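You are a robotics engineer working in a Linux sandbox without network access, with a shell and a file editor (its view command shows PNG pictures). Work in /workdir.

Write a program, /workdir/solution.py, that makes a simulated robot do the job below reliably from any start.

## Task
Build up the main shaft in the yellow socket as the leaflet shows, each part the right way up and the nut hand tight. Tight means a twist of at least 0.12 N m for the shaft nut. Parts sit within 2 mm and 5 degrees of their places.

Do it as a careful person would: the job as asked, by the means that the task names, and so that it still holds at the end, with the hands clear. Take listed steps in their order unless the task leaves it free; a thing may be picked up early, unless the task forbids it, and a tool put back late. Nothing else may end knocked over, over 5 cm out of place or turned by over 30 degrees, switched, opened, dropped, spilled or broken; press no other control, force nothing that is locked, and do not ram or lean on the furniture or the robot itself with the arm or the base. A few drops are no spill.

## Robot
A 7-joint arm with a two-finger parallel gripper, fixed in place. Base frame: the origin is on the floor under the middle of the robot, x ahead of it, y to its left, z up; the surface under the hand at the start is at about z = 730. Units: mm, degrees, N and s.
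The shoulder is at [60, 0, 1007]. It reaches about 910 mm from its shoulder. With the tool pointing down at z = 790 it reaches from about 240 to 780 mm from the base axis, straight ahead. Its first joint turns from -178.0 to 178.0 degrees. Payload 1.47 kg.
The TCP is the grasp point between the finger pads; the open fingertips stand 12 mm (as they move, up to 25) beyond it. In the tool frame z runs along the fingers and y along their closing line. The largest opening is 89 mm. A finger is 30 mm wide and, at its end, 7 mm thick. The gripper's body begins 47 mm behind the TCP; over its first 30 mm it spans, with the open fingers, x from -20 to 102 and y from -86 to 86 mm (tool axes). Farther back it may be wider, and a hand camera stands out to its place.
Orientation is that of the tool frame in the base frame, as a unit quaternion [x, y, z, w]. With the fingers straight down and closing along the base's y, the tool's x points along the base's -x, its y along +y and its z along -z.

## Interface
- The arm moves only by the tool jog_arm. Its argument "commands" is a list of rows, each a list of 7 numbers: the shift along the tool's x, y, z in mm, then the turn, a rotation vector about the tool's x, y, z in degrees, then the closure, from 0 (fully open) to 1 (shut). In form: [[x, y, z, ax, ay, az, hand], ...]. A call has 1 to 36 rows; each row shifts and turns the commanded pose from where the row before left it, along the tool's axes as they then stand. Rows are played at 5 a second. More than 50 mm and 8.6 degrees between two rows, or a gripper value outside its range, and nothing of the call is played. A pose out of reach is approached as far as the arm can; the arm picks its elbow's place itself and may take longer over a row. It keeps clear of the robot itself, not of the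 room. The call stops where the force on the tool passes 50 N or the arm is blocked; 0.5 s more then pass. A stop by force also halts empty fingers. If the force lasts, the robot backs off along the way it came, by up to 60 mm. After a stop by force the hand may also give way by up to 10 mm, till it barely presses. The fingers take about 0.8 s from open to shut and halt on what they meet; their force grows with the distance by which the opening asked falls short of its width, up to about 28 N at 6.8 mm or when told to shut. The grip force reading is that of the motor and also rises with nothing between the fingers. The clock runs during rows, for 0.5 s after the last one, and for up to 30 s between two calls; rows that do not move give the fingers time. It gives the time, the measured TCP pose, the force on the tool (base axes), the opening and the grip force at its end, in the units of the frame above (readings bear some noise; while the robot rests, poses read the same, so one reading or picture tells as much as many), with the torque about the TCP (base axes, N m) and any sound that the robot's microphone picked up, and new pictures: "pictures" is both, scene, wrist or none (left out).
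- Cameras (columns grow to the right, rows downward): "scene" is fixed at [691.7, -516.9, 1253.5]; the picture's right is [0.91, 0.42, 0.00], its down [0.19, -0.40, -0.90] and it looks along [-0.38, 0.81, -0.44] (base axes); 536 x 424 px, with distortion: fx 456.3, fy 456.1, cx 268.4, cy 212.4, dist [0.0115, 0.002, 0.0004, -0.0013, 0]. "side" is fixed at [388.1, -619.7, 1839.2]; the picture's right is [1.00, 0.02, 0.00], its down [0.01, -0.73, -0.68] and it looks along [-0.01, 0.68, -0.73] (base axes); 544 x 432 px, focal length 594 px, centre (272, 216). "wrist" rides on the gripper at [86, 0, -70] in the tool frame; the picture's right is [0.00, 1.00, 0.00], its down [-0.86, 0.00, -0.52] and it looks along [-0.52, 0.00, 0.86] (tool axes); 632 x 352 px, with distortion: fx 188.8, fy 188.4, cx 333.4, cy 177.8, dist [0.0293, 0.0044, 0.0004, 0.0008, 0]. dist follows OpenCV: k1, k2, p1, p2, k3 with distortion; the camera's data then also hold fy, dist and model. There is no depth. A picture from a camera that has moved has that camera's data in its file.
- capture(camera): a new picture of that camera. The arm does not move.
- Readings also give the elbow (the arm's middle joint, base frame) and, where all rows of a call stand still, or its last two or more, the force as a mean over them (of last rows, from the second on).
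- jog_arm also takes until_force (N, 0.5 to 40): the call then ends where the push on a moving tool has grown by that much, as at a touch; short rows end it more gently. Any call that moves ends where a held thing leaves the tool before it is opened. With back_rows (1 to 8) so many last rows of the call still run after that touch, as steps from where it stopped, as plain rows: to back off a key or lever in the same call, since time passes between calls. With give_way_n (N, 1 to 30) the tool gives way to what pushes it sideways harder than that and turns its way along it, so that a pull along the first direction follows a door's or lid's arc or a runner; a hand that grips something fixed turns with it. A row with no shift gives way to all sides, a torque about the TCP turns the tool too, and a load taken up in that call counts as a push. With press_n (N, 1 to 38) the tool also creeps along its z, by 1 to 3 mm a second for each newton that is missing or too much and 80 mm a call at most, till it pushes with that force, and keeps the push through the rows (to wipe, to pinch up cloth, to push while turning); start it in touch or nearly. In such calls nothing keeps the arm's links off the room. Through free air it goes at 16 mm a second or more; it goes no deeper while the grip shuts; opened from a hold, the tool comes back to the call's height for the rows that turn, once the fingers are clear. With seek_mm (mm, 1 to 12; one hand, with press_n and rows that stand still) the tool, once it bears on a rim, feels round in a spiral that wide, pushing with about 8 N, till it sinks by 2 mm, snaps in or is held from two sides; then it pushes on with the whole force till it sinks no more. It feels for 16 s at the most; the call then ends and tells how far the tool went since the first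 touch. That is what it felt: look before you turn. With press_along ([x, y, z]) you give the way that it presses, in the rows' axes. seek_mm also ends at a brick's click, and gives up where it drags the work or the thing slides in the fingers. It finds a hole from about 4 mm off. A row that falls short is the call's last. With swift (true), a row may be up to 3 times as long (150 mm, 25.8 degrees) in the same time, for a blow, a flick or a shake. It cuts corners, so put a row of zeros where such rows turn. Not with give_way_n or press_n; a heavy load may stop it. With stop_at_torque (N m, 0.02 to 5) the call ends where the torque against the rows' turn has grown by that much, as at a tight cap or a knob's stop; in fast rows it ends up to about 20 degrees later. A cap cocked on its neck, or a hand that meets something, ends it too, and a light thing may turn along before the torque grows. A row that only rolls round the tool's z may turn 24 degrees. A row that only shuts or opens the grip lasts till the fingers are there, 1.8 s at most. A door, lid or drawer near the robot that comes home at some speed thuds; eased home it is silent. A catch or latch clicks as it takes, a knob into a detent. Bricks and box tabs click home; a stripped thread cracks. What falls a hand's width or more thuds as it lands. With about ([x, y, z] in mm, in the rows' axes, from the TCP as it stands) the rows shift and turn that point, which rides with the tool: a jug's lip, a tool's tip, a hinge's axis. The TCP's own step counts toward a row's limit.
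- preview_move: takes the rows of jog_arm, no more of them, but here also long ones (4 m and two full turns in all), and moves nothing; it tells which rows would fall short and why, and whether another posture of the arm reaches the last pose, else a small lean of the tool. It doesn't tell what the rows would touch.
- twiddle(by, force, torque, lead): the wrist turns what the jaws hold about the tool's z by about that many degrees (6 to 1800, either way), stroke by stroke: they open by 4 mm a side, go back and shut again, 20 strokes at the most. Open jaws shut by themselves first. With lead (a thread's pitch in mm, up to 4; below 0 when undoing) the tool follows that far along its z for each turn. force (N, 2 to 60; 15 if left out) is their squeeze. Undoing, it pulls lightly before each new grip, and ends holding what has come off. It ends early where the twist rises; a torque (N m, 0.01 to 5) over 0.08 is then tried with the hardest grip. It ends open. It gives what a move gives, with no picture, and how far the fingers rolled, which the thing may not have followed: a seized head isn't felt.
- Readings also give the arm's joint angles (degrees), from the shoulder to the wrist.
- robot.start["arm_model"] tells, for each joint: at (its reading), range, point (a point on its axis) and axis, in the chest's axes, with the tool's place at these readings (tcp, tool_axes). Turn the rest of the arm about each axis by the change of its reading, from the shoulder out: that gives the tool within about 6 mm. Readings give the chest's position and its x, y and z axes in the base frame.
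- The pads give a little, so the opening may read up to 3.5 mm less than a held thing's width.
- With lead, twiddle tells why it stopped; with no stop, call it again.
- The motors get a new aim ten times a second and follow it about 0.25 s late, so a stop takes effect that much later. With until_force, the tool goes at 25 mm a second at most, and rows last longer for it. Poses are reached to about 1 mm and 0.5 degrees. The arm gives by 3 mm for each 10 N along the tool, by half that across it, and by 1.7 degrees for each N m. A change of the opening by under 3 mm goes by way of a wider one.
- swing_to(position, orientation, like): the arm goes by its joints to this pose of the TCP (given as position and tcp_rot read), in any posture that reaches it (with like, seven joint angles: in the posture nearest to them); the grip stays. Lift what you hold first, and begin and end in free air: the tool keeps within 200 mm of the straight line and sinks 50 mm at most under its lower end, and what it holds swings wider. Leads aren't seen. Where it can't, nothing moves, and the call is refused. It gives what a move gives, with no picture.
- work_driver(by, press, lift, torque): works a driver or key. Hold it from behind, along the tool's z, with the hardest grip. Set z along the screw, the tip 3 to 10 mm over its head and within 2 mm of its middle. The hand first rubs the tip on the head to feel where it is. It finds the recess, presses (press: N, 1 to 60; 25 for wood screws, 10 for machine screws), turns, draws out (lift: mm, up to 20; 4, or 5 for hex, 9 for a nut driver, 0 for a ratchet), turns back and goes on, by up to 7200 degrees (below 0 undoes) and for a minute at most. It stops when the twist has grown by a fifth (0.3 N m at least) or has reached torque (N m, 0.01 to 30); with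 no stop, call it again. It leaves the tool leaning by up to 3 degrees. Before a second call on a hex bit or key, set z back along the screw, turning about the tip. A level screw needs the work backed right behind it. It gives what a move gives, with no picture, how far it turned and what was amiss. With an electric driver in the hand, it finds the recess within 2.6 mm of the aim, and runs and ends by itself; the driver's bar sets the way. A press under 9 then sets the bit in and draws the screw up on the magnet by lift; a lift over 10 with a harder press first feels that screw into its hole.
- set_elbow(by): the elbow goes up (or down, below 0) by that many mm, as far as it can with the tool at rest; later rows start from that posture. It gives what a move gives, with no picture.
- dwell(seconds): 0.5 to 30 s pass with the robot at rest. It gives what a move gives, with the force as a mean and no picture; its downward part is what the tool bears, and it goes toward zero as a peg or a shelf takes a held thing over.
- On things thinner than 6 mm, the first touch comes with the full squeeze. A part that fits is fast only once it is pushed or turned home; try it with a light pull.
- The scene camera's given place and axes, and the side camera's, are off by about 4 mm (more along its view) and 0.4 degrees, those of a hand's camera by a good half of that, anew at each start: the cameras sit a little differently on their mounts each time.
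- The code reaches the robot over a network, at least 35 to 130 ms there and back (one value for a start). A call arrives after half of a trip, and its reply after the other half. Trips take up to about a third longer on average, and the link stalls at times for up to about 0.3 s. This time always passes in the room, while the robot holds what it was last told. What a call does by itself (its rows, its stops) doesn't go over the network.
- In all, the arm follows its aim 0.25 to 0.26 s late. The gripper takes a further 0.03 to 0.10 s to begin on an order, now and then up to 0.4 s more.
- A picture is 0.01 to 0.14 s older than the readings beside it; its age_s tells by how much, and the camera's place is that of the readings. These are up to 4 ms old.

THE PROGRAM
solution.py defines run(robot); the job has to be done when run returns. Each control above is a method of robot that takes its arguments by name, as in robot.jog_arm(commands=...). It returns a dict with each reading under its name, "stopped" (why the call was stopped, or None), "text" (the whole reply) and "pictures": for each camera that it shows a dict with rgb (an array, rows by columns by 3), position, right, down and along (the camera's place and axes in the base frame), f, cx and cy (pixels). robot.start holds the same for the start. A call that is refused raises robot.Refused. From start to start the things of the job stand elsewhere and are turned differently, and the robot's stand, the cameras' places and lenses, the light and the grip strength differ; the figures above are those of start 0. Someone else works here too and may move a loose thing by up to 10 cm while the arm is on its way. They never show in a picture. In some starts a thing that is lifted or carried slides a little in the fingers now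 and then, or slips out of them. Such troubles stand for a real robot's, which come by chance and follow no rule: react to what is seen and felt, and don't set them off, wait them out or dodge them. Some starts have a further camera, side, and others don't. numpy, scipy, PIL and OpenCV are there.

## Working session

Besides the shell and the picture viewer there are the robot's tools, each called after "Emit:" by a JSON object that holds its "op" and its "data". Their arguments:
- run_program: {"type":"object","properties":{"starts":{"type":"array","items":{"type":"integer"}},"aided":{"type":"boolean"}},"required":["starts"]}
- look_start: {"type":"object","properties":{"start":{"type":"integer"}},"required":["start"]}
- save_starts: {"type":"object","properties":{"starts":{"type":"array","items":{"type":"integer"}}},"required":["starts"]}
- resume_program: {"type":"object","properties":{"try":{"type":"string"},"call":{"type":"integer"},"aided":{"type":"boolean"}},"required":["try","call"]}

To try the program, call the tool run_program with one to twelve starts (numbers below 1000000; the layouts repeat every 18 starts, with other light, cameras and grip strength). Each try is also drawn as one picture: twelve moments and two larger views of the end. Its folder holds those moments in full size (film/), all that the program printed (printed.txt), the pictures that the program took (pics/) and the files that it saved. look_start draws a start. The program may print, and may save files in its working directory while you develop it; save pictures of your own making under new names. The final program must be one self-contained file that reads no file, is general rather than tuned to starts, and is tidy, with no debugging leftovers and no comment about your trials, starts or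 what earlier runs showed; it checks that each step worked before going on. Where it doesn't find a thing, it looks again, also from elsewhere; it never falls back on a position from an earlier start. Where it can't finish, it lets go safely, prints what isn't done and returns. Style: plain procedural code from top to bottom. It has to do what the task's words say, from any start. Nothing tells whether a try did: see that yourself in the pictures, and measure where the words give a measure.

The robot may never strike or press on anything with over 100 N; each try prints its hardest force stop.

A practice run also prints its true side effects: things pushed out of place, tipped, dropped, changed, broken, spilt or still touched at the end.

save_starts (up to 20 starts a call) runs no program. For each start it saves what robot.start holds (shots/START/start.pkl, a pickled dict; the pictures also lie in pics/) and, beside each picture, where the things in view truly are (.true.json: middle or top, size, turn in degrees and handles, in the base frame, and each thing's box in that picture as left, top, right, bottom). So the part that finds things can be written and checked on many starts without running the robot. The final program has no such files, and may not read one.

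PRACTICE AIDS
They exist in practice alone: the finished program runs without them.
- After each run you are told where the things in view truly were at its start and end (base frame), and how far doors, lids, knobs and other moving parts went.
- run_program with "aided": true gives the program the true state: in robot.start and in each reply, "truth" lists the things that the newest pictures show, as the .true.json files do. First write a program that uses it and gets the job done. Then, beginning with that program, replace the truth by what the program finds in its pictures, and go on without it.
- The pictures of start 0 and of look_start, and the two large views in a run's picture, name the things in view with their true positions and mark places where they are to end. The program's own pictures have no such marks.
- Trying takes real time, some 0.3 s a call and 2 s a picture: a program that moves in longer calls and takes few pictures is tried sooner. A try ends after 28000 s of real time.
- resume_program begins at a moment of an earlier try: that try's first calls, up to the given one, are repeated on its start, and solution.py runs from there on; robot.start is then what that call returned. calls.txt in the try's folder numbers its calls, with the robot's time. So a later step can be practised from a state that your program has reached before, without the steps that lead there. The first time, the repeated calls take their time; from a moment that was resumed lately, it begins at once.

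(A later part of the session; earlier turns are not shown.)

```bash
cd /workdir && cat src/b_see.py src/c_survey.py
```

```text
from a_base import *
# ---------------------------------------------------------------- the parts

def make_part(name, bore, profile, grip, brass=False, post=0.0):
    """`profile` lists (radius, height) up the outside, the right way up; `grip` is the width
    between the pads; `post` is how high the part stands on its rack, if it has one."""
    radii, heights = np.array(profile, float).T
    return SimpleNamespace(name=name, bore=bore, radii=radii, heights=heights, grip=grip, brass=brass,
                           post=post, radius=radii.max(), height=heights[-1], sided=radii[0] != radii[-1])


BRONZE = make_part('bronze washer', 10.4, [(19, 0), (19, 3)], 38.0, brass=True, post=14.5)
NEEDLES = make_part('needle bearing', 10.2, [(13.3, 0), (13.3, 24)], 26.7)
LARGE_DOG = make_part('large dog gear', 13.7, [(28.5, 0), (28.5, 13), (24, 13.1), (24, 17.5), (17, 17.6), (16.7, 24)], 56.6)
RING_DOWN = make_part('ring, teeth down', 17.0, [(24.5, 0), (24.5, 3), (21, 3.1), (21, 7)], 48.5, brass=True, post=12.0)
HUB = make_part('hub', 10.0, [(21.3, 0), (21.3, 14.5)], 43.7)
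SLEEVE = make_part('sleeve', 22.3, [(28.5, 0), (28.5, 20)], 56.9)
RING_UP = make_part('ring, teeth up', 17.0, [(21, 0), (21, 3.9), (24.5, 4), (24.5, 7)], 48.5, brass=True, post=12.0)
SMALL_DOG = make_part('small dog gear', 13.7, [(16.7, 0), (17, 6.4), (24, 6.5), (24, 11), (25.5, 11.1), (25.5, 24)], 50.3)
COLLAR = make_part('collar', 10.2, [(15.7, 0), (15.7, 9)], 31.5)
LARGE_GEAR = make_part('large gear', 10.2, [(23.2, 0), (23.2, 12)], 45.5)
SMALL_GEAR = make_part('small gear', 10.2, [(18.3, 0), (18.3, 12)], 35.6)
TAPER = make_part('taper bearing', 8.7, [(21, 0), (21, 2), (16.9, 12), (12.3, 12.1), (12.3, 15)], 41.5)
WASHER = make_part('steel washer', 7.4, [(14, 0), (14, 3)], 27.9, post=14.5)
NUT = make_part('nut', 7.1, [(12.6, 0), (12.6, 12.5)], 24.2, brass=True)
ORDER = [BRONZE, NEEDLES, LARGE_DOG, RING_DOWN, HUB, SLEEVE, RING_UP, NEEDLES, SMALL_DOG,
         COLLAR, LARGE_GEAR, SMALL_GEAR, TAPER, WASHER, NUT]
SEATS = [50.5, 53.5, 53.5, 69.5, 77.0, 74.0, 91.5, 91.5, 91.5, 115.0, 124.0, 136.0, 148.0, 163.0, 166.0]
POST_PLAY = 1.8


# ---------------------------------------------------------------- matching a part to pictures

def add_cues(st, view):
    """Give a view its maps of edge direction, of what is not mat and of what is brass."""
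    smooth = cv2.GaussianBlur(view.rgb, (0, 0), 0.6)
    logs = np.log(smooth + 15.0)
    gx, gy = cv2.Sobel(logs, -1, 1, 0, scale=0.125), cv2.Sobel(logs, -1, 0, 1, scale=0.125)
    xx, xy, yy = (gx * gx).mean(-1), (gx * gy).mean(-1), (gy * gy).mean(-1)
    strength = np.sqrt(xx + yy) + 1e-6
    scale = 1.0 / (strength * (strength + 0.06))
    colour = np.dstack([tint(smooth) @ np.float32([0.6, 0.8]), logs.mean(-1)])
    values, seen = sample(view, colour, level_grid(st.socket - 40.0 * st.frame[:, 1], (400, 150), 4.0, st.frame))
    values = values[seen]
    bluest = values[values[:, 0] > np.percentile(values[:, 0], 40)]
    mat = np.median(bluest, axis=0)
    warmth = mat[0] - colour[..., 0]
    darkness = np.clip(mat[1] - colour[..., 1] - 0.3, 0.0, 0.5)
    view.cues = np.dstack([(xx - yy) * scale, 2 * xy * scale,
                           np.clip((warmth + 0.3 * darkness - 0.15) / 0.17, 0, 1),
                           np.clip((warmth - 0.55) / 0.2, 0, 1)]).astype(np.float32)
    return view


def behind_part(part, points, eye, grow, along):
    """Which points' lines of sight pass through the part; all in the part's own axes."""
    rays = (eye - points) / np.linalg.norm(eye - points, axis=-1, keepdims=True)
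    probes = points[:, None] + rays[:, None] * along[:, None]
    radius, height = np.hypot(probes[..., 0], probes[..., 1]), probes[..., 2] + part.height / 2
    return ((abs(probes[..., 2]) < part.height / 2 + grow) & (radius > part.bore - grow)
            & (radius < np.interp(height, part.heights, part.radii) + grow)).any(1)


def outline(part, eye):
    """What a camera at `eye` sees of a part round its own middle: points on its edges, the
    pieces of edge that they stand for, points within it and points just beside it."""
    angles = np.arange(32) * np.pi / 16
    radial = np.c_[np.cos(angles), np.sin(angles), np.zeros(32)]
    levels = part.heights - part.height / 2
    corners = list(zip(part.radii, levels))
    rims = corners + [(part.bore, levels[0]), (part.bore, levels[-1])]
    if part.post:
        rims.append((part.bore - POST_PLAY, min(levels[-1], 0.5)))
    edges = [r * radial + z * UP for r, z in rims]
    pieces = [r * np.pi / 16 * np.cross(UP, radial) for r, _ in rims]
    aside = np.cross(UP, eye) / max(np.hypot(eye[0], eye[1]), 1e-6)
    steps = np.arange(1.0, part.height, 2.0)
    for side in (aside, -aside):
        edges.append(np.outer(np.interp(steps, part.heights, part.radii), side) + np.outer(steps + levels[0], UP))
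        pieces.append(np.tile(2.0 * UP, (len(steps), 1)))
    edges, pieces = np.concatenate(edges), np.concatenate(pieces)
    shown = ~behind_part(part, edges, eye, -0.3, np.arange(1.0, 50.0, 1.5))
    r, z = corners[-1 if eye[2] > 0 else 0]
    within = np.concatenate([(r - 1.5) * radial[::2] + z * UP, (part.bore + 1.5) * radial[::2] + z * UP,
                             (part.radius - 1.5) * radial[::2] + levels[part.radii.argmax()] * UP])
    beside = np.concatenate([(r + 4.0) * radial[::2] + z * UP for r, z in corners])
    beside = beside[~behind_part(part, beside, eye, 1.5, np.arange(-45.0, 45.0, 3.0))]
    return edges[shown], pieces[shown], within, beside


def matcher(part, middle, axes, views):
    """A function that rates, from 0 to about 1, how well the part matches the views at given places."""
    models = []
    for view in views:
        edges, pieces, within, beside = (p @ axes.T for p in outline(part, (view.pos - middle) @ axes))
        dx, dy = (project(view, middle + edges + pieces / 2) - project(view, middle + edges - pieces / 2)).T
        length = np.hypot(dx, dy) + 1e-9
        across = np.c_[dy * dy - dx * dx, -2 * dx * dy] / (length * length.sum())[:, None]
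        models.append((view, np.concatenate([edges, within, beside]), across, len(edges), len(within)))

    def rate(places):
        total = 0.0
        for view, points, across, edge_count, within_count in models:
            cues, _ = sample(view, view.cues, np.atleast_2d(places)[:, None] + points)
            stuff = cues[:, edge_count:, 3 if part.brass else 2]
            total += 1.4 * (cues[:, :edge_count, :2] * across).sum((1, 2))
            total += 0.3 * (stuff[:, :within_count].mean(1) - stuff[:, within_count:].mean(1))
        return total / len(models)
    return rate


def best_views(st, views, point, count=3):
    """The steepest views that show a point clear of the fingers and of the shaft."""
    rated = []
    for view in views:
        u, v = project(view, point + 26.0 * np.r_[np.eye(3)[:2], -np.eye(3)[:2]]).T
        line = np.linspace(point, view.pos, 40) - st.socket
        blocked = ((np.hypot(line[:, 0], line[:, 1]) < 26.0) & (line[:, 2] < SHAFT_TOP)).any()
        if u.min() > 0 and u.max() < view.rgb.shape[1] and v.min() > 0 and v.max() < FREE_ROWS + 8:
            rated.append((np.hypot(*(view.pos - point)[:2]) / (view.pos - point)[2] + blocked, view))
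    rated.sort(key=lambda entry: entry[0])
    return [view for slant, view in rated[:count] if slant < max(0.9, rated[0][0] + 0.01)]


def fit_part(part, middle, axes, views, reach):
    """The best place for the part, level with `middle` and within `reach` of it."""
    rate = matcher(part, middle, axes, views)
    for half, cell in ((reach, 1.5), (1.0, 0.5), (0.3, 0.15)):
        places = level_grid(middle, (half, half), cell).reshape(-1, 3)
        scores = rate(places)
        middle = places[scores.argmax()]
    return SimpleNamespace(part=part, middle=middle, axes=axes, score=scores.max(), racked=False)


def map_bench(st, views, height):
    """A map in 2 mm cells of what is not mat, each cell from the view most nearly above it."""
    grid = level_grid(st.socket + st.frame @ [20.0, 60.0, height], (480, 320), 2.0, st.frame)
    stuff, nearest = np.ones(grid.shape[:2], np.float32), np.full(grid.shape[:2], np.inf)
    for view in views:
        cues, seen = sample(view, view.cues, grid, FREE_ROWS)
        away = np.linalg.norm((grid - view.pos)[..., :2], axis=-1)
        better = seen & (away < nearest)
        stuff[better], nearest[better] = cues[better][:, 2], away[better]
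    return grid, (stuff > 0.5).astype(np.uint8)
from b_see import *
# ---------------------------------------------------------------- surveying the bench

def look_over_bench(st, height):
    """Wrist pictures of the whole mat."""
    set_gap(st, FULL_GAP)
    right = np.degrees(np.arctan2(st.frame[1, 0], st.frame[0, 0]))
    views = []
    for x, y, turned in ((-50, 90, 180), (-230, 140, 180), (-270, -20, -90), (-90, -20, -90),
                         (90, -20, -90), (270, -20, -90), (230, 140, 0), (50, 90, 0)):
        point = st.socket + st.frame @ [x, y, height] - CAMERA[0] * hand_axes(right + turned)[:, 0]
        out = (point - st.shoulder) * [1, 1, 0]
        point -= out * max(0.0, 1.0 - HIGH_REACH / np.linalg.norm(out))
        raise_elbow(st)
        move(st, way_to(st, point, right + turned), rest=1, pictures='wrist')
        views.append(add_cues(st, wrist_view(st)))
    return views


def find_leaflet(st, grid, stuff):
    """Points on the leaflet's board, which leans back from the longest edge behind the socket."""
    best = (-1.0, None, None)
    for angle in range(-12, 13):
        axes = st.frame @ turn('z', angle)
        cells = level_grid(st.socket + 150.0 * st.frame[:, 1], (380, 110), 2.0, axes)
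        index = ((cells - grid[0, 0]) @ st.frame / 2.0).astype(np.float32)
        values = cv2.remap(stuff.astype(np.float32), index[..., 0], index[..., 1], cv2.INTER_LINEAR)
        pattern = np.full((24, int(LEAFLET[0] / 2) + 20), -1.0, np.float32)
        pattern[4:, 10:-10] = 0.4
        pattern[4:, 30:-30] = 0.3
        scores = cv2.matchTemplate(values, pattern, cv2.TM_CCORR)
        row, column = np.unravel_index(scores.argmax(), scores.shape)
        if scores.max() > best[0]:
            best = (scores.max(), cells[row + 4, column + pattern.shape[1] // 2], axes)
    _, foot, axes = best
    slope = axes @ turn('x', 90.0 - LEAFLET_LEAN)
    st.leaflet = SimpleNamespace(foot=foot, axes=axes, points=level_grid(
        foot + slope[:, 1] * LEAFLET[1] / 2, np.array(LEAFLET) / 2, 6.0, slope).reshape(-1, 3))


def map_fixtures(st, views):
    """Find the mat's extent, the leaflet and the plates that lie on the mat."""
    grid, stuff = map_bench(st, views, PLATE_TOP / 2)
    find_leaflet(st, grid, stuff)
    local = (grid - st.socket) @ st.frame
    mat = local[cv2.erode(1 - stuff, disc(3)) > 0]
    st.mat = np.percentile(mat[:, :2], (0.2, 99.8), axis=0) + [[-8.0], [8.0]]
    behind = (grid - st.leaflet.foot) @ st.leaflet.axes
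    leaflet = (abs(behind[..., 0]) < LEAFLET[0] / 2 + 6.0) & (behind[..., 1] > -6.0)
    within = ((local[..., :2] > st.mat[0] + 4.0) & (local[..., :2] < st.mat[1] - 4.0)).all(-1)
    labels, count = ndimage.label(cv2.morphologyEx(stuff, cv2.MORPH_OPEN, np.ones((25, 25), np.uint8)) * ~leaflet)
    racks = [k for k in range(1, count + 1) if within[labels == k].all() and behind[labels == k][:, 1].max() < 30.0]
    st.rack_cells = np.isin(labels, racks) & ((abs(local[..., :2]) - PLATE).max(-1) > 15.0)
    st.racks = grid[st.rack_cells] + (RACK_TOP - PLATE_TOP / 2) * UP
    st.floor = within & ~leaflet
    st.grid = grid


def things_on_mat(st, views, parts):
    """For each thing on the mat, the best fit of each of these parts, standing upright."""
    grid, stuff = map_bench(st, views, 12.0)
    wide = cv2.morphologyEx(stuff, cv2.MORPH_OPEN, np.ones((25, 25), np.uint8))
    rest = (stuff > 0) & (cv2.dilate(wide, disc(2)) == 0) & st.floor
    things = []
    while len(things) < 25:
        heap = cv2.GaussianBlur(ndimage.binary_fill_holes(rest).astype(np.float32), (0, 0), 6.0)
        spot = grid[np.unravel_index(heap.argmax(), heap.shape)]
        if heap.max() < 0.15:
            break
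        rest &= np.linalg.norm((grid - spot)[..., :2], axis=-1) > 14.0
        chosen = best_views(st, views, spot)
        if chosen:
            fits = {p.name: fit_part(p, at_height(st, spot, p.height / 2), np.eye(3), chosen, 12.0) for p in parts}
            best = max(fits.values(), key=lambda fit: fit.score)
            rest &= np.linalg.norm((grid - best.middle)[..., :2], axis=-1) > best.part.radius + 7.0
            things.append(fits)
    return things


def things_on_racks(st, views, parts):
    """For each thing on a rack's post, the best fit of each of these parts."""
    racks = cv2.erode(st.rack_cells.astype(np.uint8), disc(7)) > 0
    found, cells = [], st.grid[racks]
    while racks.any():
        spot = st.grid[racks][0] + st.frame @ [12.0, 15.0, 0.0]
        racks &= abs((st.grid - spot) @ st.frame)[..., :2].max(-1) > 17.0
        chosen = best_views(st, views, spot)
        if chosen:
            found += [fit_part(p, at_height(st, spot, p.post + p.height / 2), np.eye(3), chosen, 18.0) for p in parts]
    spots = []
    for fit in sorted(found, key=lambda fit: -fit.score):
        on_rack = np.linalg.norm((cells - fit.middle)[:, :2], axis=1).min() < 2.0
        if on_rack and fit.score > 0.3 and all(np.linalg.norm((fit.middle - spot)[:2]) > 45.0 for spot in spots):
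            spots.append(fit.middle)
    return [{p.name: fit_part(p, at_height(st, spot, p.post + p.height / 2), np.eye(3), best_views(st, views, spot), 3.0)
             for p in parts} for spot in spots]


def share_out(things, parts):
    """Give each part the thing that suits it, so that all suit best together."""
    scores = np.array([[fits[p.name].score for p in parts] for fits in things]).reshape(len(things), len(parts))
    return [things[i][parts[j].name] for i, j in zip(*linear_sum_assignment(-scores)) if scores[i, j] > 0.4]


def survey(st, parts, height=OVER_SHAFT + 10.0):
    """Look over the bench and note where these parts are."""
    views = look_over_bench(st, height)
    if st.leaflet is None:
        map_fixtures(st, views)
    st.views = views
    racked, loose = [p for p in parts if p.post], [p for p in parts if not p.post]
    st.items = share_out(things_on_mat(st, views, loose), loose)
    for item in share_out(things_on_racks(st, views, racked), racked) if racked else []:
        item.racked = True
        st.items.append(item)
    note('survey', '; '.join(f'{f.part.name} {((f.middle - st.socket) @ st.frame)[:2].round()} {f.score:.2f}' for f in st.items))
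    keep(st, 'survey')
```

```bash
cd /workdir && cat src/d_job.py src/e_run.py src/z_debug.py; cat dev/sv.py; ls dev runs
```

```text
from c_survey import *
# ---------------------------------------------------------------- planning a grip

def rim(centre, radius):
    angles = np.arange(0.0, 2 * np.pi, 3.0 / radius)
    return centre + radius * np.c_[np.cos(angles), np.sin(angles), 0 * angles]


def obstacles(st, but=None):
    """Points on top of everything that the hand must keep clear of."""
    drums = [(26.0, 30.0), (20.0, SEATS[0]), (10.0, SHAFT_TOP)]
    drums += [(part.radius + 0.5, seat + part.height) for part, seat in zip(ORDER[:st.done], SEATS)]
    points = [rim(st.socket + height * UP, radius) for radius, height in drums]
    points += [rim(item.middle + item.part.height / 2 * UP, item.part.radius + 0.5)
               for item in st.items if item is not but]
    plate = level_grid(st.socket + PLATE_TOP * UP, PLATE, 2.5, st.frame).reshape(-1, 3)
    points += [plate, st.racks, st.leaflet.points]
    for x in (st.mat[0, 0] - 45.0, st.mat[1, 0] + 45.0):
        points.append(st.socket + np.linspace([x, st.mat[0, 1], 200.0], [x, 350.0, 200.0], 100) @ st.frame.T)
    return np.concatenate(points)


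def clearance(points, pos, axes, grip, gap):
    """The room left to a hand that comes along its z to this pose and shuts from `gap` to `grip`.
    The hand is a set of boxes: (x from, x to, y from, y to, z to), the same on either side."""
    tip = fingertip(grip)
    boxes = np.array([(-16, 16, grip / 2, gap / 2 + 8, tip), (-16, 16, grip / 2, gap / 2 + 14, tip - 12),
                      (-16, 16, grip / 2, gap / 2 + 30, -12), (-16, 16, 0, 52 + 0.38 * gap, -35),
                      (-21, 28, 0, 50, -PALM), (-38, 38, 0, 45, -100), (-47, 47, 0, 47, -140),
                      (-56, 0, 0, 18, -82), (0, 109, 0, 20, -58)])
    local = (points - pos) @ axes
    x, y, z = local[(local[:, 2] < -5.0) | (abs(local[:, :2]) < (40.0, gap / 2 + 40.0)).all(1)].T[:, :, None]
    outside = np.stack([np.maximum(boxes[:, 0] - x, x - boxes[:, 1]),
                        np.maximum(boxes[:, 2] - abs(y), abs(y) - boxes[:, 3]), z - boxes[:, 4]])
    room = np.linalg.norm(np.maximum(outside, 0.0), axis=0) + np.minimum(outside.max(0), 0.0)
    room[:, :2] *= 2.0                           # the fingertips are placed more exactly than the rest
    return room.min(initial=100.0)


def reach_to_spare(st, pos, axes):
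    arm = pos - WRIST[1] * axes[:, 2] - st.shoulder
    along = arm @ axes[:, 2]
    return WRIST_REACH - np.hypot(along, np.linalg.norm(arm - along * axes[:, 2]) - WRIST[0])


def backed_off(st, pos, axes):
    """The place back along the tool's z from which the hand may travel."""
    return pos + axes[:, 2] * (st.bench + OVER_SHAFT - pos[2]) / axes[2, 2]


def grip_position(item, axes, offset):
    """Where the TCP goes so that the fingertips end just above what the part stands on.
    The part comes to lie `offset` off the middle of the pads."""
    part = item.part
    tip = item.middle + (15.0 * abs(axes[2, 0]) - part.height / 2 + (-3.0 if item.racked else 1.5)) * UP
    across = np.cross(axes[:, 1], UP)
    return tip + (offset - 18.0 * axes[2, 0]) * across - fingertip(part.grip) * axes[:, 2]


def plan_grip(st, item, headings):
    """The plainest grip that leaves the hand room and that the arm can take."""
    points = obstacles(st, item)
    points = points[np.linalg.norm((points - item.middle)[:, :2], axis=1) < 190.0]
    choices = [(0.25 * abs(lean) + 0.3 * abs(offset) + 0.5 * (11.0 - wider), lean, offset, wider)
               for lean in (0, 9, -9, 18, -18, 27, -27, -35) for offset in (0, 6, -6) for wider in (11.0, 6.0)]
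    best = SimpleNamespace(merit=-np.inf)
    for cost, lean, offset, wider in sorted(choices):
        if best.merit > 12.0 - cost:
            break
        for heading in headings:
            axes = hand_axes(heading, lean)
            pos = grip_position(item, axes, offset)
            roll = abs(wrist_angle(st, pos, heading))
            spare = min(reach_to_spare(st, pos, axes), reach_to_spare(st, backed_off(st, pos, axes), axes))
            if roll > WRIST_RANGE or spare < -20.0:
                continue
            gap = 2 * item.part.radius + wider
            room = min(clearance(points, pos, axes, item.part.grip, gap), spare)
            merit = min(3.0 * room - 8.0, room, 11.0 + 0.03 * room) - cost - 0.005 * roll
            if merit > best.merit:
                best = SimpleNamespace(merit=merit, room=room, heading=heading, lean=lean, offset=offset, gap=gap)
    return best
from d_job import *
# ---------------------------------------------------------------- taking a part

def travel(st, point, heading, lean=0.0):
    """Poses that back the hand off and take it to `point`, keeping in front of the leaflet."""
    def in_front(p):
        return p - st.frame[:, 1] * max((p - st.socket) @ st.frame[:, 1] - 100.0, 0.0)

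    poses, start = [], st.aim
    if start[2] < st.bench + OVER_SHAFT - 15.0:
        start = backed_off(st, start, st.aim_axes)
        poses.append((start, st.aim_axes))
    if (in_front(start) != start).any():
        poses.append((in_front(start), st.aim_axes))
    poses += way_to(st, in_front(point), heading, lean, in_front(start))
    if (in_front(point) != point).any():
        poses.append((point, poses[-1][1]))
    return poses


def nut_headings(view, item):
    """The headings at which the pads meet two flats of the nut."""
    top = item.middle + item.part.height / 2 * UP
    grid = level_grid(top, (16, 16), 0.5)
    logs = np.log(sample(view, view.rgb, grid)[0] + 15.0)
    slope = cv2.Sobel(logs, -1, 1, 0) + 1j * cv2.Sobel(logs, -1, 0, 1)
    band = abs(np.linalg.norm(grid - top, axis=-1) - 12.5) < 2.0
    normal = np.degrees(np.angle((slope[band] ** 6 / (abs(slope[band]) ** 5 + 1e-9)).sum())) / 6.0
    return normal + 90.0 + np.arange(0.0, 360.0, 60.0)


def look_closely(st, item):
    """Match the part again in the picture at hand; True if it is still there."""
    view = add_cues(st, wrist_view(st))
    fit = fit_part(item.part, item.middle, item.axes, [view], 9.0)
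    note('  look', item.part.name, (fit.middle - item.middle)[:2], fit.score, 'at', fit.middle)
    keep(st, 'look', [view], part=item.part.name, middle=fit.middle)
    if fit.score < 0.6 * item.score:
        return False
    item.middle = fit.middle
    if item.part is NUT:
        item.headings = nut_headings(view, item)
    return True


def pick(st, item):
    """Grip the part where it stands; gives its place in the hand, or None."""
    part = item.part
    raise_elbow(st)
    for attempt in range(2):
        plan = plan_grip(st, item, getattr(item, 'headings', np.arange(0.0, 360.0, 10.0)))
        note('  plan', vars(plan))
        axes = hand_axes(plan.heading, plan.lean)
        pos = grip_position(item, axes, plan.offset)
        set_gap(st, plan.gap)
        poses = travel(st, backed_off(st, pos, axes), plan.heading, plan.lean)
        if not move(st, poses + [(pos - (LOOK_BACK + 20.0) * axes[:, 2], axes)], rest=1, pictures='wrist'):
            note('  approach', st.reply['text'])
        if not look_closely(st, item):
            return None
        if part is not NUT or abs(wrap(item.headings - plan.heading)).min() < 6.0:
            break
    pos = grip_position(item, axes, plan.offset)
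    move(st, [(pos - 36.0 * axes[:, 2], axes)], step=25.0)
    if not move(st, [(pos, axes)], step=5.0, rest=1, until_force=5.0):
        note('  descent', st.pos - pos, st.reply['text'])
        if st.pos[2] - pos[2] > 2.5:
            return None
    middle = (item.middle - st.pos) @ st.axes
    work_fingers(st, 0.0, pictures='wrist')
    note('  grip', part.name, st.gap, 'err', (st.pos - pos) @ axes, 'mid', middle, 'F', st.reply['wrist_force'], 'q', st.reply['joint angles'])
    if abs(st.gap - part.grip) > 2.5:
        work_fingers(st, plan.gap)
        return None
    middle = (item.middle - st.pos) @ st.axes * [1, 0, 1]
    held = SimpleNamespace(part=part, middle=middle, axes=st.axes.T, gap=st.gap)
    note('  inhand0', *in_hand(st, held))
    return held


def in_hand(st, held):
    """How the part has moved between the pads: along the tool's x and z, and about its y."""
    view = add_cues(st, wrist_view(st))
    middle = st.pos + st.axes @ held.middle

    keep(st, 'held', [view], part=held.part.name, middle=held.middle, held_axes=held.axes)
    across = np.cross(st.axes[:, 1], middle - view.pos)
    slides, tilts = np.arange(-12.0, 12.1, 0.2), np.arange(-30.0, 31.0, 2.0)
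    places = middle + np.outer(slides, across / np.linalg.norm(across))
    scores = np.array([matcher(held.part, middle, st.axes @ turn('y', tilt) @ held.axes, [view])(places) for tilt in tilts])
    tilt, slide = np.unravel_index(scores.argmax(), scores.shape)
    return slides[slide], tilts[tilt], scores.max()


# ---------------------------------------------------------------- putting it on the shaft

def over_shaft(st, held, axes, bottom):
    """Where the TCP is when the held part is round the shaft with its underside at this height."""
    return st.socket + (bottom + held.part.height / 2) * UP - axes @ held.middle


def carry(st, held):
    """Bring the part over the shaft; False if it has left the fingers."""
    heading, lean = heading_of(st.aim_axes), lean_of(st.aim_axes)
    roll = wrist_angle(st, st.socket, heading)
    limit = 40.0 if held.part is NUT else 130.0
    heading += roll - np.clip(roll, -limit, limit)

    axes = hand_axes(heading, lean)
    hover = over_shaft(st, held, axes, SHAFT_TOP + 14.0)
    for attempt in range(4):
        there = move(st, travel(st, at_height(st, hover, OVER_SHAFT), heading, lean) + [(hover, axes)], rest=2, pictures='wrist')
        if not there:
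            note('  carry', st.pos, st.gap, st.reply['text'])
        if abs(st.gap - held.gap) > 6.0:
            return False
        if there:
            return True
    return False


def thread_on(st, held):
    """Lower the part down the shaft as far as the hand can go; True if it got there."""
    part, axes = held.part, st.aim_axes
    deepest = SHAFT_TOP - part.height / 2 - (held.middle[2] + PALM - 4.5) / -axes[2, 2]
    goal = max(SEATS[st.done], deepest)
    move(st, [(over_shaft(st, held, axes, SHAFT_TOP + 5.0), axes)], rest=1)
    e0 = (st.pos + st.axes @ held.middle - st.socket)
    move(st, [(over_shaft(st, held, axes, max(SEATS[st.done] - 3.0, deepest)), axes)], step=4.0, until_force=4.0)
    bottom = (st.pos + st.axes @ held.middle - st.socket)[2] - part.height / 2
    note('  lower', part.name, 'bottom', bottom, 'goal', goal, 'e0', e0[:2], 'e', (st.pos + st.axes @ held.middle - st.socket)[:2], 'F', st.reply['wrist_force'], st.gap, st.reply['stopped'])
    return bottom < (SHAFT_TOP - 3.0 if part is NUT else max(goal + 4.0, 170.0))


def run_down_nut(st):
    for attempt in range(6):
        reply = st.robot.twiddle(by=1000, force=20, torque=0.25, lead=2.0)
        take_readings(st, reply, restart=True)
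        note('  twiddle', st.pos - st.socket, reply['text'])
        if 'torque asked' in reply['text']:
            break
    set_gap(st, st.gap)


def run(robot):
    st = begin(robot)
    measure_socket(st, spot_socket(st))
    note('socket', st.socket, st.mount, st.frame[:, 1])
    survey(st, ORDER)
    for part in ORDER:
        note('PART', st.done + 2, part.name, 'clock', st.reply['clock'])
        for attempt in range(2):
            item = next((item for item in st.items if item.part is part), None)
            held = pick(st, item) if item else None
            if held and not (part is NUT and abs(lean_of(st.axes)) > 3) and carry(st, held):
                note('  inhand1', *in_hand(st, held), st.gap)
                on = thread_on(st, held)
                if part is NUT and on:
                    run_down_nut(st)
                else:
                    work_fingers(st, 2 * part.radius + 14.0, pictures='wrist')
                    keep(st, 'seat', [wrist_view(st)], part=part.name)
                move(st, [(backed_off(st, st.aim, st.aim_axes) * [0, 0, 1] + st.aim * [1, 1, 0], st.aim_axes)])
                st.items = [other for other in st.items if other is not item]
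                if on:
                    st.done += 1
                    break
                return
            set_gap(st, st.gap + 8.0 if st.gap > 10 else 60.0)
            move(st, [(backed_off(st, st.aim, st.aim_axes), st.aim_axes)], pictures='both')
            survey(st, ORDER[st.done:])
        else:
            print('not done:', part.name)
            return
    note('DONE', st.reply['clock'], side_look(st))
import numpy as np
import pickle
LOG = []


def note(*words):
    def short(w):
        if isinstance(w, (np.ndarray, float, np.floating)):
            return np.round(w, 2).tolist() if np.ndim(w) else round(float(w), 2)
        if isinstance(w, dict):
            return {k: short(v) for k, v in w.items()}
        if isinstance(w, str) and w.startswith('clock:'):
            return ' / '.join(l for l in w.split('\n') if not l.startswith(('position', 'tcp_rot', 'elbow', 'chest', 'gripper_f', 'joints allow', 'mean f')))
        return w
    print(*[short(w) for w in words], flush=True)


def keep(st, name, views=None, **more):
    pickle.dump(dict(views=[v.raw for v in (views or st.views)], socket=st.socket, frame=st.frame, mount=st.mount, bench=st.bench,
                     pos=st.pos, axes=st.axes, done=st.done, items=[(i.part.name, i.middle) for i in st.items], **more),
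                open(f'{len(LOG):03d}_{name}.pkl', 'wb'))
    LOG.append(name)


def side_look(st):
    right = np.degrees(np.arctan2(st.frame[1, 0], st.frame[0, 0]))
    set_gap(st, FULL_GAP)
    raise_elbow(st)
    move(st, way_to(st, at_height(st, st.socket, 240.0), right, 55.0))
    move(st, [(at_height(st, st.socket, 215.0), st.aim_axes)], rest=2, pictures='both')
    keep(st, 'side', [wrist_view(st)])
    move(st, [(at_height(st, st.socket, 260.0), st.aim_axes)])
    return st.reply['joint angles']
import sys; sys.path.insert(0,'/workdir/src'); sys.path.insert(0,'/workdir/dev')
from a_base import *
import pickle,glob
from PIL import Image
from geo import montage,gam
def loadsv(s):
    f=sorted(glob.glob(f'/workdir/runs/01[345]_start{s}/survey.pkl'))[-1]
    d=pickle.load(open(f,'rb'))
    st=SimpleNamespace(**d); st.views=[calibrated(p,st.mount) for p in d['views']]
    return st
def ortho(st,h=10,cell=1.0):
    grid=level_grid(st.socket+st.frame@[20,-30,h],(470,270),cell,st.frame)[::-1]
    out=np.zeros(grid.shape);best=np.full(grid.shape[:2],1e9)
    for v in st.views:
        im,seen=sample(v,v.rgb,grid,FREE_ROWS)
        d=np.linalg.norm((grid-v.pos)[...,:2],axis=-1)+1e9*~seen
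        m=d<best; out[m]=im[m]; best[m]=d[m]
    return out.astype(np.uint8)
if __name__=='__main__':
    for k in range(3):
        montage([gam(ortho(loadsv(s)),0.75) for s in range(6*k,6*k+6)],2,f'/workdir/pics/o{k}.png',labels=list(range(6*k,6*k+6)))
def loadpk(f):
    d=pickle.load(open(f,'rb'))
    st=SimpleNamespace(**d); st.views=[calibrated(p,st.mount) for p in d['views']]
    return st
def loadpic(f,mount):
    import json
    p=json.load(open(f[:-4]+'.json')); p['rgb']=np.array(Image.open(f).convert('RGB'))
    return calibrated(p,mount)
dev:
__pycache__
exp.py
geo.py
loose.pkl
mot.py
om.py
show.sh
sv.py
t1.py
t10.py
t11.py
t12.py
t13.py
t14.py
t2.py
t3.py
t4.py
t5.py
t6.py
t7.py
t8.py
t9.py

runs:
001_start0
003_start0
004_start0
005_start0
006_start0
007_start0
008_start0
009_start0
010_start0
011_start0
012_start0
013_start0
013_start1
013_start12
013_start2
013_start3
013_start4
013_start5
013_start6
014_start10
014_start11
014_start2
014_start3
014_start4
014_start5
014_start6
014_start7
014_start8
014_start9
015_start13
015_start14
015_start15
015_start16
015_start17
016_start0
016_start12
016_start3
016_start6
017_start1
017_start10
017_start11
017_start13
017_start14
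017_start17
017_start2
017_start4
017_start5
017_start7
017_start8
017_start9
```

View /workdir/start0/pics/000_scene.png

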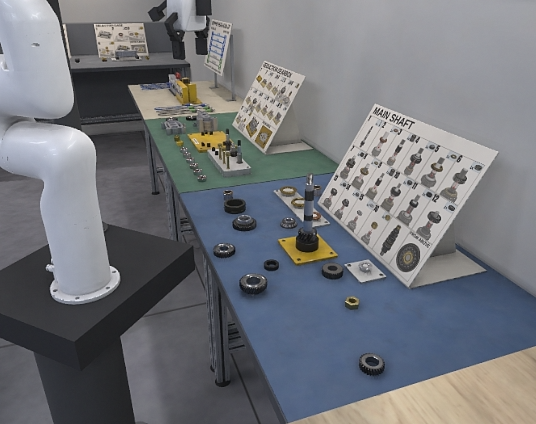

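```bash
cd /workdir && cat dev/geo.py dev/om.py; ls runs/017_start1 | head -80; cat runs/017_start1/printed.txt | cut -c1-260; nproc
```

```text
import numpy as np, cv2, json, pickle
from PIL import Image
def load(path):
    p=json.load(open(path+'.json'))
    p={k:(np.array(v,float) if isinstance(v,list) else v) for k,v in p.items()}
    p['rgb']=np.array(Image.open(path+'.png').convert('RGB'))
    return p
def KD(p):
    K=np.array([[p['f'],0,p['cx']],[0,p.get('fy',p['f']),p['cy']],[0,0,1.]])
    return K,np.array(p.get('dist',np.zeros(5)),float)
def Rc(p):
    R=np.array([p['right'],p['down'],p['along']],float)
    u,s,vt=np.linalg.svd(R); return u@vt
def proj(p,X):
    X=np.asarray(X,float); c=(X-p['position'])@Rc(p).T
    x=c[...,0]/c[...,2]; y=c[...,1]/c[...,2]
    K,d=KD(p); r2=x*x+y*y; k=1+d[0]*r2+d[1]*r2*r2+d[4]*r2**3
    xd=x*k+2*d[2]*x*y+d[3]*(r2+2*x*x); yd=y*k+d[2]*(r2+2*y*y)+2*d[3]*x*y
    return np.stack([K[0,0]*xd+K[0,2],K[1,1]*yd+K[1,2]],-1)
def ray(p,uv):
    K,d=KD(p); uv=np.asarray(uv,float)
    n=cv2.undistortPointsIter(uv.reshape(-1,1,2),K,d,None,None,(3,30,1e-9)).reshape(-1,2)
    v=np.c_[n,np.ones(len(n))]@Rc(p); v/=np.linalg.norm(v,axis=1)[:,None]
    return v.reshape(uv.shape[:-1]+(3,))
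def onz(p,uv,z):
    v=ray(p,uv); return p['position']+v*((z-p['position'][2])/v[...,2])[...,None]
def tri(obs):
    A=np.zeros((3,3));b=np.zeros(3)
    for p,uv in obs:
        v=ray(p,uv);M=np.eye(3)-np.outer(v,v);A+=M;b+=M@p['position']
    X=np.linalg.solve(A,b)
    return X,[np.round(proj(p,X)-uv,1) for p,uv in obs]
def montage(ims,cols,path,scale=1,labels=None):
    ims=[cv2.resize(i,None,fx=scale,fy=scale,interpolation=cv2.INTER_CUBIC) if scale!=1 else i.copy() for i in ims]
    h=max(i.shape[0] for i in ims);w=max(i.shape[1] for i in ims)
    M=np.zeros((h*((len(ims)+cols-1)//cols),w*cols,3),np.uint8)
    for k,i in enumerate(ims):
        i=np.ascontiguousarray(i)
        if labels: cv2.putText(i,str(labels[k]),(3,14),0,0.5,(255,255,0),1)
        M[k//cols*h:k//cols*h+i.shape[0],k%cols*w:k%cols*w+i.shape[1]]=i
    Image.fromarray(M).save(path)
from scipy.spatial.transform import Rotation as Rot
H0=np.array([-0.987,-2.185,3.071,-0.128,0.308,0.123])
def corr(p,h=H0,dz=0):
    q=dict(p);R=Rc(p); q['position']=p['position']+(h[:3]+dz*np.array([0,-0.5168,0.8561]))@R
    R2=Rot.from_rotvec(h[3:6],degrees=True).as_matrix().T@R
    q['right'],q['down'],q['along']=R2; return q
def samp(p,W,interp=cv2.INTER_CUBIC):
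    uv=proj(p,W).astype(np.float32); return cv2.remap(p['rgb'],uv[...,0],uv[...,1],interp)
def gam(im,g=0.6): return np.clip((im/255.)**g*255,0,255).astype(np.uint8)
def elev(p,c,z0,z1,w=35,s=5,grid=10):
    d=np.array([c[0],c[1],0])-p['position']; d[2]=0; d/=np.linalg.norm(d); e=np.array([d[1],-d[0],0])
    U,Z=np.meshgrid(np.arange(-w,w,1/s),np.arange(z1,z0,-1/s))
    im=gam(samp(p,np.array([c[0],c[1],0])+U[...,None]*e+Z[...,None]*np.array([0,0,1.])))
    for z in range(int(z0//grid+1)*grid,int(z1),grid):
        v=int((z1-z)*s); im[v,::5]=(255,0,0); cv2.putText(im,str(z),(0,v),0,0.4,(255,255,0),1)
    for u in range(-30,31,10):
        if abs(u)<w: im[::5,int((u+w)*s)]=(255,0,0)
    return im
from sv import *
ims=[]
for f in sys.argv[1:]:
    st=loadpk(f)
    grid=level_grid(st.socket+st.frame@[20,55,8],(470,290),1.0,st.frame)[::-1]
    out=np.zeros(grid.shape);best=np.full(grid.shape[:2],1e9)
    for v in st.views:
        im,seen=sample(v,v.rgb,grid,FREE_ROWS)
        d=np.linalg.norm((grid-v.pos)[...,:2],axis=-1)+1e9*~seen
        m=d<best; out[m]=im[m]; best[m]=d[m]
    ims.append(gam(out,0.75))
montage(ims,min(2,len(ims)),'/workdir/pics/a.png',labels=[f[-34:] for f in sys.argv[1:]])
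000_survey.pkl
001_look.pkl
002_held.pkl
003_held.pkl
004_seat.pkl
005_look.pkl
006_held.pkl
007_held.pkl
008_seat.pkl
009_look.pkl
010_held.pkl
011_held.pkl
012_seat.pkl
013_look.pkl
014_held.pkl
015_held.pkl
016_seat.pkl
017_look.pkl
018_held.pkl
019_held.pkl
020_seat.pkl
021_look.pkl
022_held.pkl
023_held.pkl
024_seat.pkl
025_look.pkl
026_held.pkl
027_held.pkl
028_seat.pkl
029_look.pkl
030_held.pkl
031_held.pkl
032_seat.pkl
033_look.pkl
034_held.pkl
035_held.pkl
036_seat.pkl
037_look.pkl
038_held.pkl
039_held.pkl
040_seat.pkl
041_look.pkl
042_held.pkl
043_held.pkl
044_seat.pkl
045_look.pkl
046_held.pkl
047_held.pkl
048_seat.pkl
049_look.pkl
050_held.pkl
051_held.pkl
052_seat.pkl
053_survey.pkl
054_look.pkl
055_held.pkl
056_held.pkl
057_seat.pkl
058_look.pkl
059_held.pkl
060_held.pkl
061_side.pkl
calls.txt
film
film.png
pics
printed.txt
solution.py
socket [457.77, 151.18, 729.94] [-0.35, -0.03, 0.19, 0.1, 0.21, 0.1] [1.0, -0.0, 0.0]
survey sleeve [-198. -116.] 1.06; small dog gear [212.  -8.] 1.05; large dog gear [-38.  76.] 0.90; large gear [  -7. -101.] 1.04; hub [-356.  -94.] 1.09; taper bearing [298. 228.] 0.91; small gear [ 311. -120.] 1.00; needle bearing [-107. -136.] 0.89; collar 
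PART 2 bronze washer clock 47.1
  plan {'merit': 11.39, 'room': 13.0, 'heading': 210.0, 'lean': 0, 'offset': 0, 'gap': 49.0}
  look bronze washer [-0.15, -1.35] 1.15 at [532.65, 275.77, 745.94]
  grip bronze washer 37.9 err [0.71, -0.32, -0.48] mid [-0.49, 0.52, 19.76] F [0.0, -0.3, 0.7] q [35.7, 31.3, -5.7, 109.9, 4.6, 39.1, -3.0]
  inhand0 -0.8 -2.0 0.93
  inhand1 -0.6 -2.0 0.97 37.9
  lower bronze washer bottom 121.2 goal 119.94 e0 [-1.18, -0.14] e [-0.07, -0.57] F [0.4, -1.0, 0.0] 37.9 None
PART 3 needle bearing clock 73.5
  plan {'merit': 13.65, 'room': 99.18, 'heading': 290.0, 'lean': 0, 'offset': 0, 'gap': 37.6}
  look needle bearing [-0.65, 0.0] 0.96 at [321.74, 258.44, 741.94]
  grip needle bearing 26.9 err [1.12, -0.27, -0.43] mid [-0.91, 0.74, 14.56] F [1.1, -0.4, 0.6] q [49.4, 7.4, -4.4, 150.3, 1.5, 22.1, -66.3]
  inhand0 -0.6 2.0 0.63
  inhand1 -0.2 2.0 0.54 26.9
  lower needle bearing bottom 114.7 goal 114.74 e0 [0.39, 0.39] e [-1.01, -1.01] F [1.0, -0.3, -0.5] 26.9 None
PART 4 large dog gear clock 92.4
  plan {'merit': 8.98, 'room': 16.91, 'heading': 350.0, 'lean': 0, 'offset': 6, 'gap': 68.0}
  look large dog gear [4.65, -0.5] 0.82 at [538.69, 188.29, 741.94]
  grip large dog gear 56.8 err [-0.75, -0.22, -0.16] mid [6.77, 0.48, 10.97] F [-0.4, -0.4, 0.2] q [38.2, 30.1, -17.5, 116.5, 14.8, 35.6, -159.2]
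  inhand0 3.2 -8.0 0.6
  inhand1 1.8 12.0 0.47 56.8
  lower large dog gear bottom 118.19 goal 118.34 e0 [0.45, -0.58] e [0.94, -0.89] F [-0.2, 0.3, -2.4] 56.8 None
PART 5 ring, teeth down clock 111.6
  plan {'merit': 8.0, 'room': 8.0, 'heading': 220.0, 'lean': 0, 'offset': 0, 'gap': 60.0}
  look ring, teeth down [-1.8, -3.0] 1.05 at [531.61, 360.12, 745.44]
  grip ring, teeth down 48.3 err [0.89, -0.15, -0.12] mid [-0.86, 0.5, 16.26] F [-0.5, 0.4, 0.5] q [51.6, 40.4, -16.8, 96.8, 15.7, 45.1, -12.5]
  inhand0 -0.6 -6.0 0.89
  inhand1 -1.2 -6.0 0.95 48.3
  lower ring, teeth down bottom 121.21 goal 121.54 e0 [-0.78, -0.03] e [0.32, -1.03] F [-0.8, 0.3, -0.3] 48.3 None
PART 6 hub clock 132.1
  plan {'merit': 11.89, 'room': 34.94, 'heading': 210.0, 'lean': 0, 'offset': 0, 'gap': 53.6}
  look hub [-0.15, -0.7] 1.13 at [365.01, 506.76, 737.19]
  grip hub 43.5 err [0.5, 0.7, -0.88] mid [-0.59, -0.75, 18.71] F [-0.3, 1.2, 0.2] q [66.8, 39.6, -9.2, 97.9, 8.6, 43.2, 23.4]
  inhand0 -0.2 0.0 0.91
  inhand1 -0.6 0.0 0.84 43.5
  lower hub bottom 114.7 goal 115.64 e0 [-1.12, 0.1] e [-0.11, -0.94] F [0.2, 0.5, -1.5] 43.5 None
PART 7 sleeve clock 152.1
  plan {'merit': 13.98, 'room': 100.0, 'heading': 230.0, 'lean': 0, 'offset': 0, 'gap': 68.0}
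  look sleeve [0.85, -0.5] 1.07 at [343.2, 349.52, 739.94]
  grip sleeve 57.0 err [0.29, -0.24, -0.11] mid [-0.21, 0.47, 12.86] F [-1.0, -0.3, 0.7] q [63.2, 19.6, -11.5, 132.9, 8.4, 28.2, -5.0]
  inhand0 -0.8 0.0 0.82
  inhand1 -0.6 -2.0 0.83 57.0
  lower sleeve bottom 119.1 goal 118.44 e0 [-0.16, -0.23] e [0.14, 0.37] F [0.2, -0.3, -1.0] 57.0 None
PART 8 ring, teeth up clock 172.0
  plan {'merit': 7.99, 'room': 8.0, 'heading': 230.0, 'lean': 0, 'offset': 0, 'gap': 60.0}
  look ring, teeth up [-1.15, -2.2] 1.14 at [531.68, 445.07, 745.44]
  grip ring, teeth up 48.2 err [1.34, 1.39, 0.48] mid [-1.26, -1.34, 15.66] F [0.2, 0.6, -0.3] q [55.7, 50.9, -17.5, 78.3, 16.7, 53.4, -15.7]
  inhand0 -1.2 -2.0 0.89
  inhand1 2.2 0.0 0.87 48.2
  lower ring, teeth up bottom 122.2 goal 122.14 e0 [0.29, -0.72] e [0.09, 0.68] F [-0.2, 0.3, 0.0] 48.2 None
PART 9 needle bearing clock 192.0
  plan {'merit': 13.98, 'room': 100.0, 'heading': 250.0, 'lean': 0, 'offset': 0, 'gap': 37.6}
  look needle bearing [-1.65, 0.2] 0.85 at [262.35, 402.95, 741.94]
  grip needle bearing 26.8 err [1.06, -0.44, -0.33] mid [-1.13, 0.49, 14.56] F [-0.4, -0.3, 0.5] q [70.4, 18.9, -6.7, 132.6, 4.8, 28.6, -10.4]
  inhand0 -0.4 2.0 0.57
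  inhand1 0.2 2.0 0.53 26.8
  lower needle bearing bottom 114.3 goal 114.84 e0 [-0.34, -0.17] e [-0.34, 0.23] F [0.5, 0.0, 0.5] 26.8 None
PART 10 small dog gear clock 212.4
  plan {'merit': 13.62, 'room': 96.42, 'heading': 120.0, 'lean': 0, 'offset': 0, 'gap': 62.0}
  look small dog gear [0.7, -0.2] 0.97 at [450.2, -60.99, 741.94]
  grip small dog gear 50.5 err [-0.01, -0.58, 1.02] mid [0.33, 0.31, 10.56] F [-2.3, -0.8, 2.8] q [22.7, 13.9, -29.3, 144.1, 16.8, 24.6, 38.8]
  inhand0 -0.2 4.0 0.48
  inhand1 -0.6 2.0 0.62 50.5
  lower small dog gear bottom 119.4 goal 118.44 e0 [0.15, -0.58] e [0.75, 0.12] F [0.0, 0.5, -1.9] 50.5 None
PART 11 collar clock 234.3
  plan {'merit': 11.73, 'room': 25.96, 'heading': 180.0, 'lean': 0, 'offset': 0, 'gap': 42.4}
  look collar [-0.5, -0.85] 1.04 at [394.82, 48.51, 734.44]
  grip collar 32.0 err [-0.32, -0.29, 0.43] mid [0.26, 0.34, 21.06] F [0.7, 0.1, 1.1] q [45.1, 4.3, -35.4, 156.0, 6.8, 20.7, 3.6]
  inhand0 -0.8 0.0 0.7
  inhand1 -1.4 -2.0 0.7 32.0
  lower collar bottom 132.5 goal 115.84 e0 [-0.12, -0.42] e [-0.22, -0.72] F [-0.3, -0.4, -0.2] 32.0 stopped in row 16: the force on the tool changed by as much as was asked; the commanded pose now lies on the row's line, as far along as the tool got
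PART 12 large gear clock 252.5
  plan {'merit': 11.54, 'room': 19.28, 'heading': 220.0, 'lean': 0, 'offset': 0, 'gap': 57.4}
  look large gear [1.15, -1.35] 0.96 at [358.09, 156.77, 735.94]
  grip large gear 45.6 err [-0.56, -1.03, -0.11] mid [0.62, 1.14, 18.76] F [-0.8, -0.7, 0.1] q [55.6, 3.7, -26.7, 156.5, 4.5, 20.2, -15.2]
  inhand0 -0.4 4.0 0.78
  inhand1 -1.0 0.0 0.57 45.6
  lower large gear bottom 124.1 goal 124.0 e0 [0.08, -0.55] e [0.58, -0.75] F [-0.7, 0.4, -0.5] 45.6 stopped in row 17: the force on the tool changed by as much as was asked; the commanded pose now lies on the row's line, as far along as the tool got
PART 13 small gear clock 270.3
  plan {'merit': 13.98, 'room': 100.0, 'heading': 150.0, 'lean': 0, 'offset': 0, 'gap': 47.6}
  look small gear [0.5, -0.5] 1.01 at [337.36, -159.62, 735.94]
  grip small gear 35.6 err [-0.5, -0.54, -0.27] mid [0.4, 0.5, 20.06] F [-0.1, 0.1, 0.1] q [33.4, 1.4, -62.4, 159.7, 3.8, 19.7, -2.6]
  inhand0 -0.0 4.0 0.71
  inhand1 -1.2 2.0 0.51 35.6
  lower small gear bottom 136.0 goal 136.0 e0 [-0.14, -0.34] e [-0.6, -0.25] F [0.3, -1.0, 0.2] 35.6 stopped in row 14: the force on the tool changed by as much as was asked; the commanded pose now lies on the row's line, as far along as the tool got
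PART 14 taper bearing clock 290.5
  plan {'merit': 11.56, 'room': 31.64, 'heading': 90.0, 'lean': 0, 'offset': 0, 'gap': 53.0}
  look taper bearing [-1.0, 1.0] 0.97 at [684.26, -146.18, 737.44]
  grip taper bearing 41.4 err [-1.18, 0.36, 0.47] mid [0.78, 0.2, 16.86] F [0.4, -0.5, -1.1] q [4.4, 51.2, -23.9, 81.3, 23.3, 52.6, 64.1]
  inhand0 -0.4 2.0 0.91
  inhand1 -0.6 2.0 0.95 41.4
  lower taper bearing bottom 148.2 goal 148.0 e0 [0.78, -0.36] e [0.48, 0.44] F [-0.2, 0.3, 0.2] 41.4 stopped in row 12: the force on the tool changed by as much as was asked; the commanded pose now lies on the row's line, as far along as the tool got
PART 15 steel washer clock 310.5
survey nut [140.   1.] 1.16; steel washer [126.  74.] 0.42
  plan {'merit': 11.25, 'room': 13.0, 'heading': 210.0, 'lean': 0, 'offset': 0, 'gap': 39.0}
  look steel washer [0.65, 1.0] 0.56 at [531.73, 26.16, 745.94]
  grip steel washer 28.2 err [-0.05, 0.62, 0.02] mid [0.11, 0.52, 19.86] F [0.2, -2.3, 0.6] q [7.2, 20.3, -4.0, 128.1, 2.3, 31.7, -28.6]
  inhand0 -0.4 -2.0 0.77
  inhand1 -0.0 -4.0 0.64 28.2
  lower steel washer bottom 166.3 goal 163.0 e0 [-1.3, 0.41] e [0.5, -0.39] F [-0.8, -0.6, 0.8] 28.2 stopped in row 8: the force on the tool changed by as much as was asked; the commanded pose now lies on the row's line, as far along as the tool got
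PART 16 nut clock 347.4
  plan {'merit': 12.35, 'room': 45.28, 'heading': 180.0, 'lean': 0, 'offset': 0, 'gap': 36.2}
  look nut [-0.5, 0.5] 1.06 at [458.01, 11.68, 736.19]
  grip nut 24.0 err [-1.01, -1.32, 1.25] mid [0.91, 1.32, 19.01] F [0.0, 0.0, -0.1] q [4.5, 11.7, -2.5, 144.2, 1.3, 24.0, 1.0]
  inhand0 -0.2 -2.0 0.77
  inhand1 -0.8 0.0 0.94 24.0
  lower nut bottom 177.8 goal 166.0 e0 [-0.66, -0.78] e [-1.12, -0.88] F [-1.4, -0.3, -0.2] 24.0 stopped in row 5: the force on the tool changed by as much as was asked; the commanded pose now lies on the row's line, as far along as the tool got
  twiddle [-0.67, -0.78, 199.36] clock: 422.0 / wrist_force: [-0.3, -0.1, -0.3] / moment: [0.02, 0.03, 0.0] / finger_gap: 36.4 / joint angles: [4.3, -6.7, 15.9, 130.6, 2.4, 55.3, 118.6] / fingers rolled: 1000.0 / strokes: 7
  twiddle [-0.67, -1.18, 197.96] clock: 481.3 / wrist_force: [0.2, 0.0, -1.4] / moment: [-0.01, 0.01, -0.05] / finger_gap: 36.4 / joint angles: [2.1, -7.0, 18.5, 131.2, 1.7, 54.5, 159.3] / fingers rolled: 940.0 / strokes: 6
  twiddle [-0.47, -1.58, 197.46] clock: 514.5 / wrist_force: [0.5, 0.2, -1.0] / moment: [0.0, 0.02, 0.03] / finger_gap: 36.4 / joint angles: [13.1, -6.9, 7.4, 131.7, 0.9, 53.8, -35.1] / fingers rolled: 224.0 / strokes: 4 / stopped: the twist at the wrist rose 
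DONE 515.2 [27.2, 17.3, 17.9, 101.2, -41.2, 105.3, -38.5]
2
```

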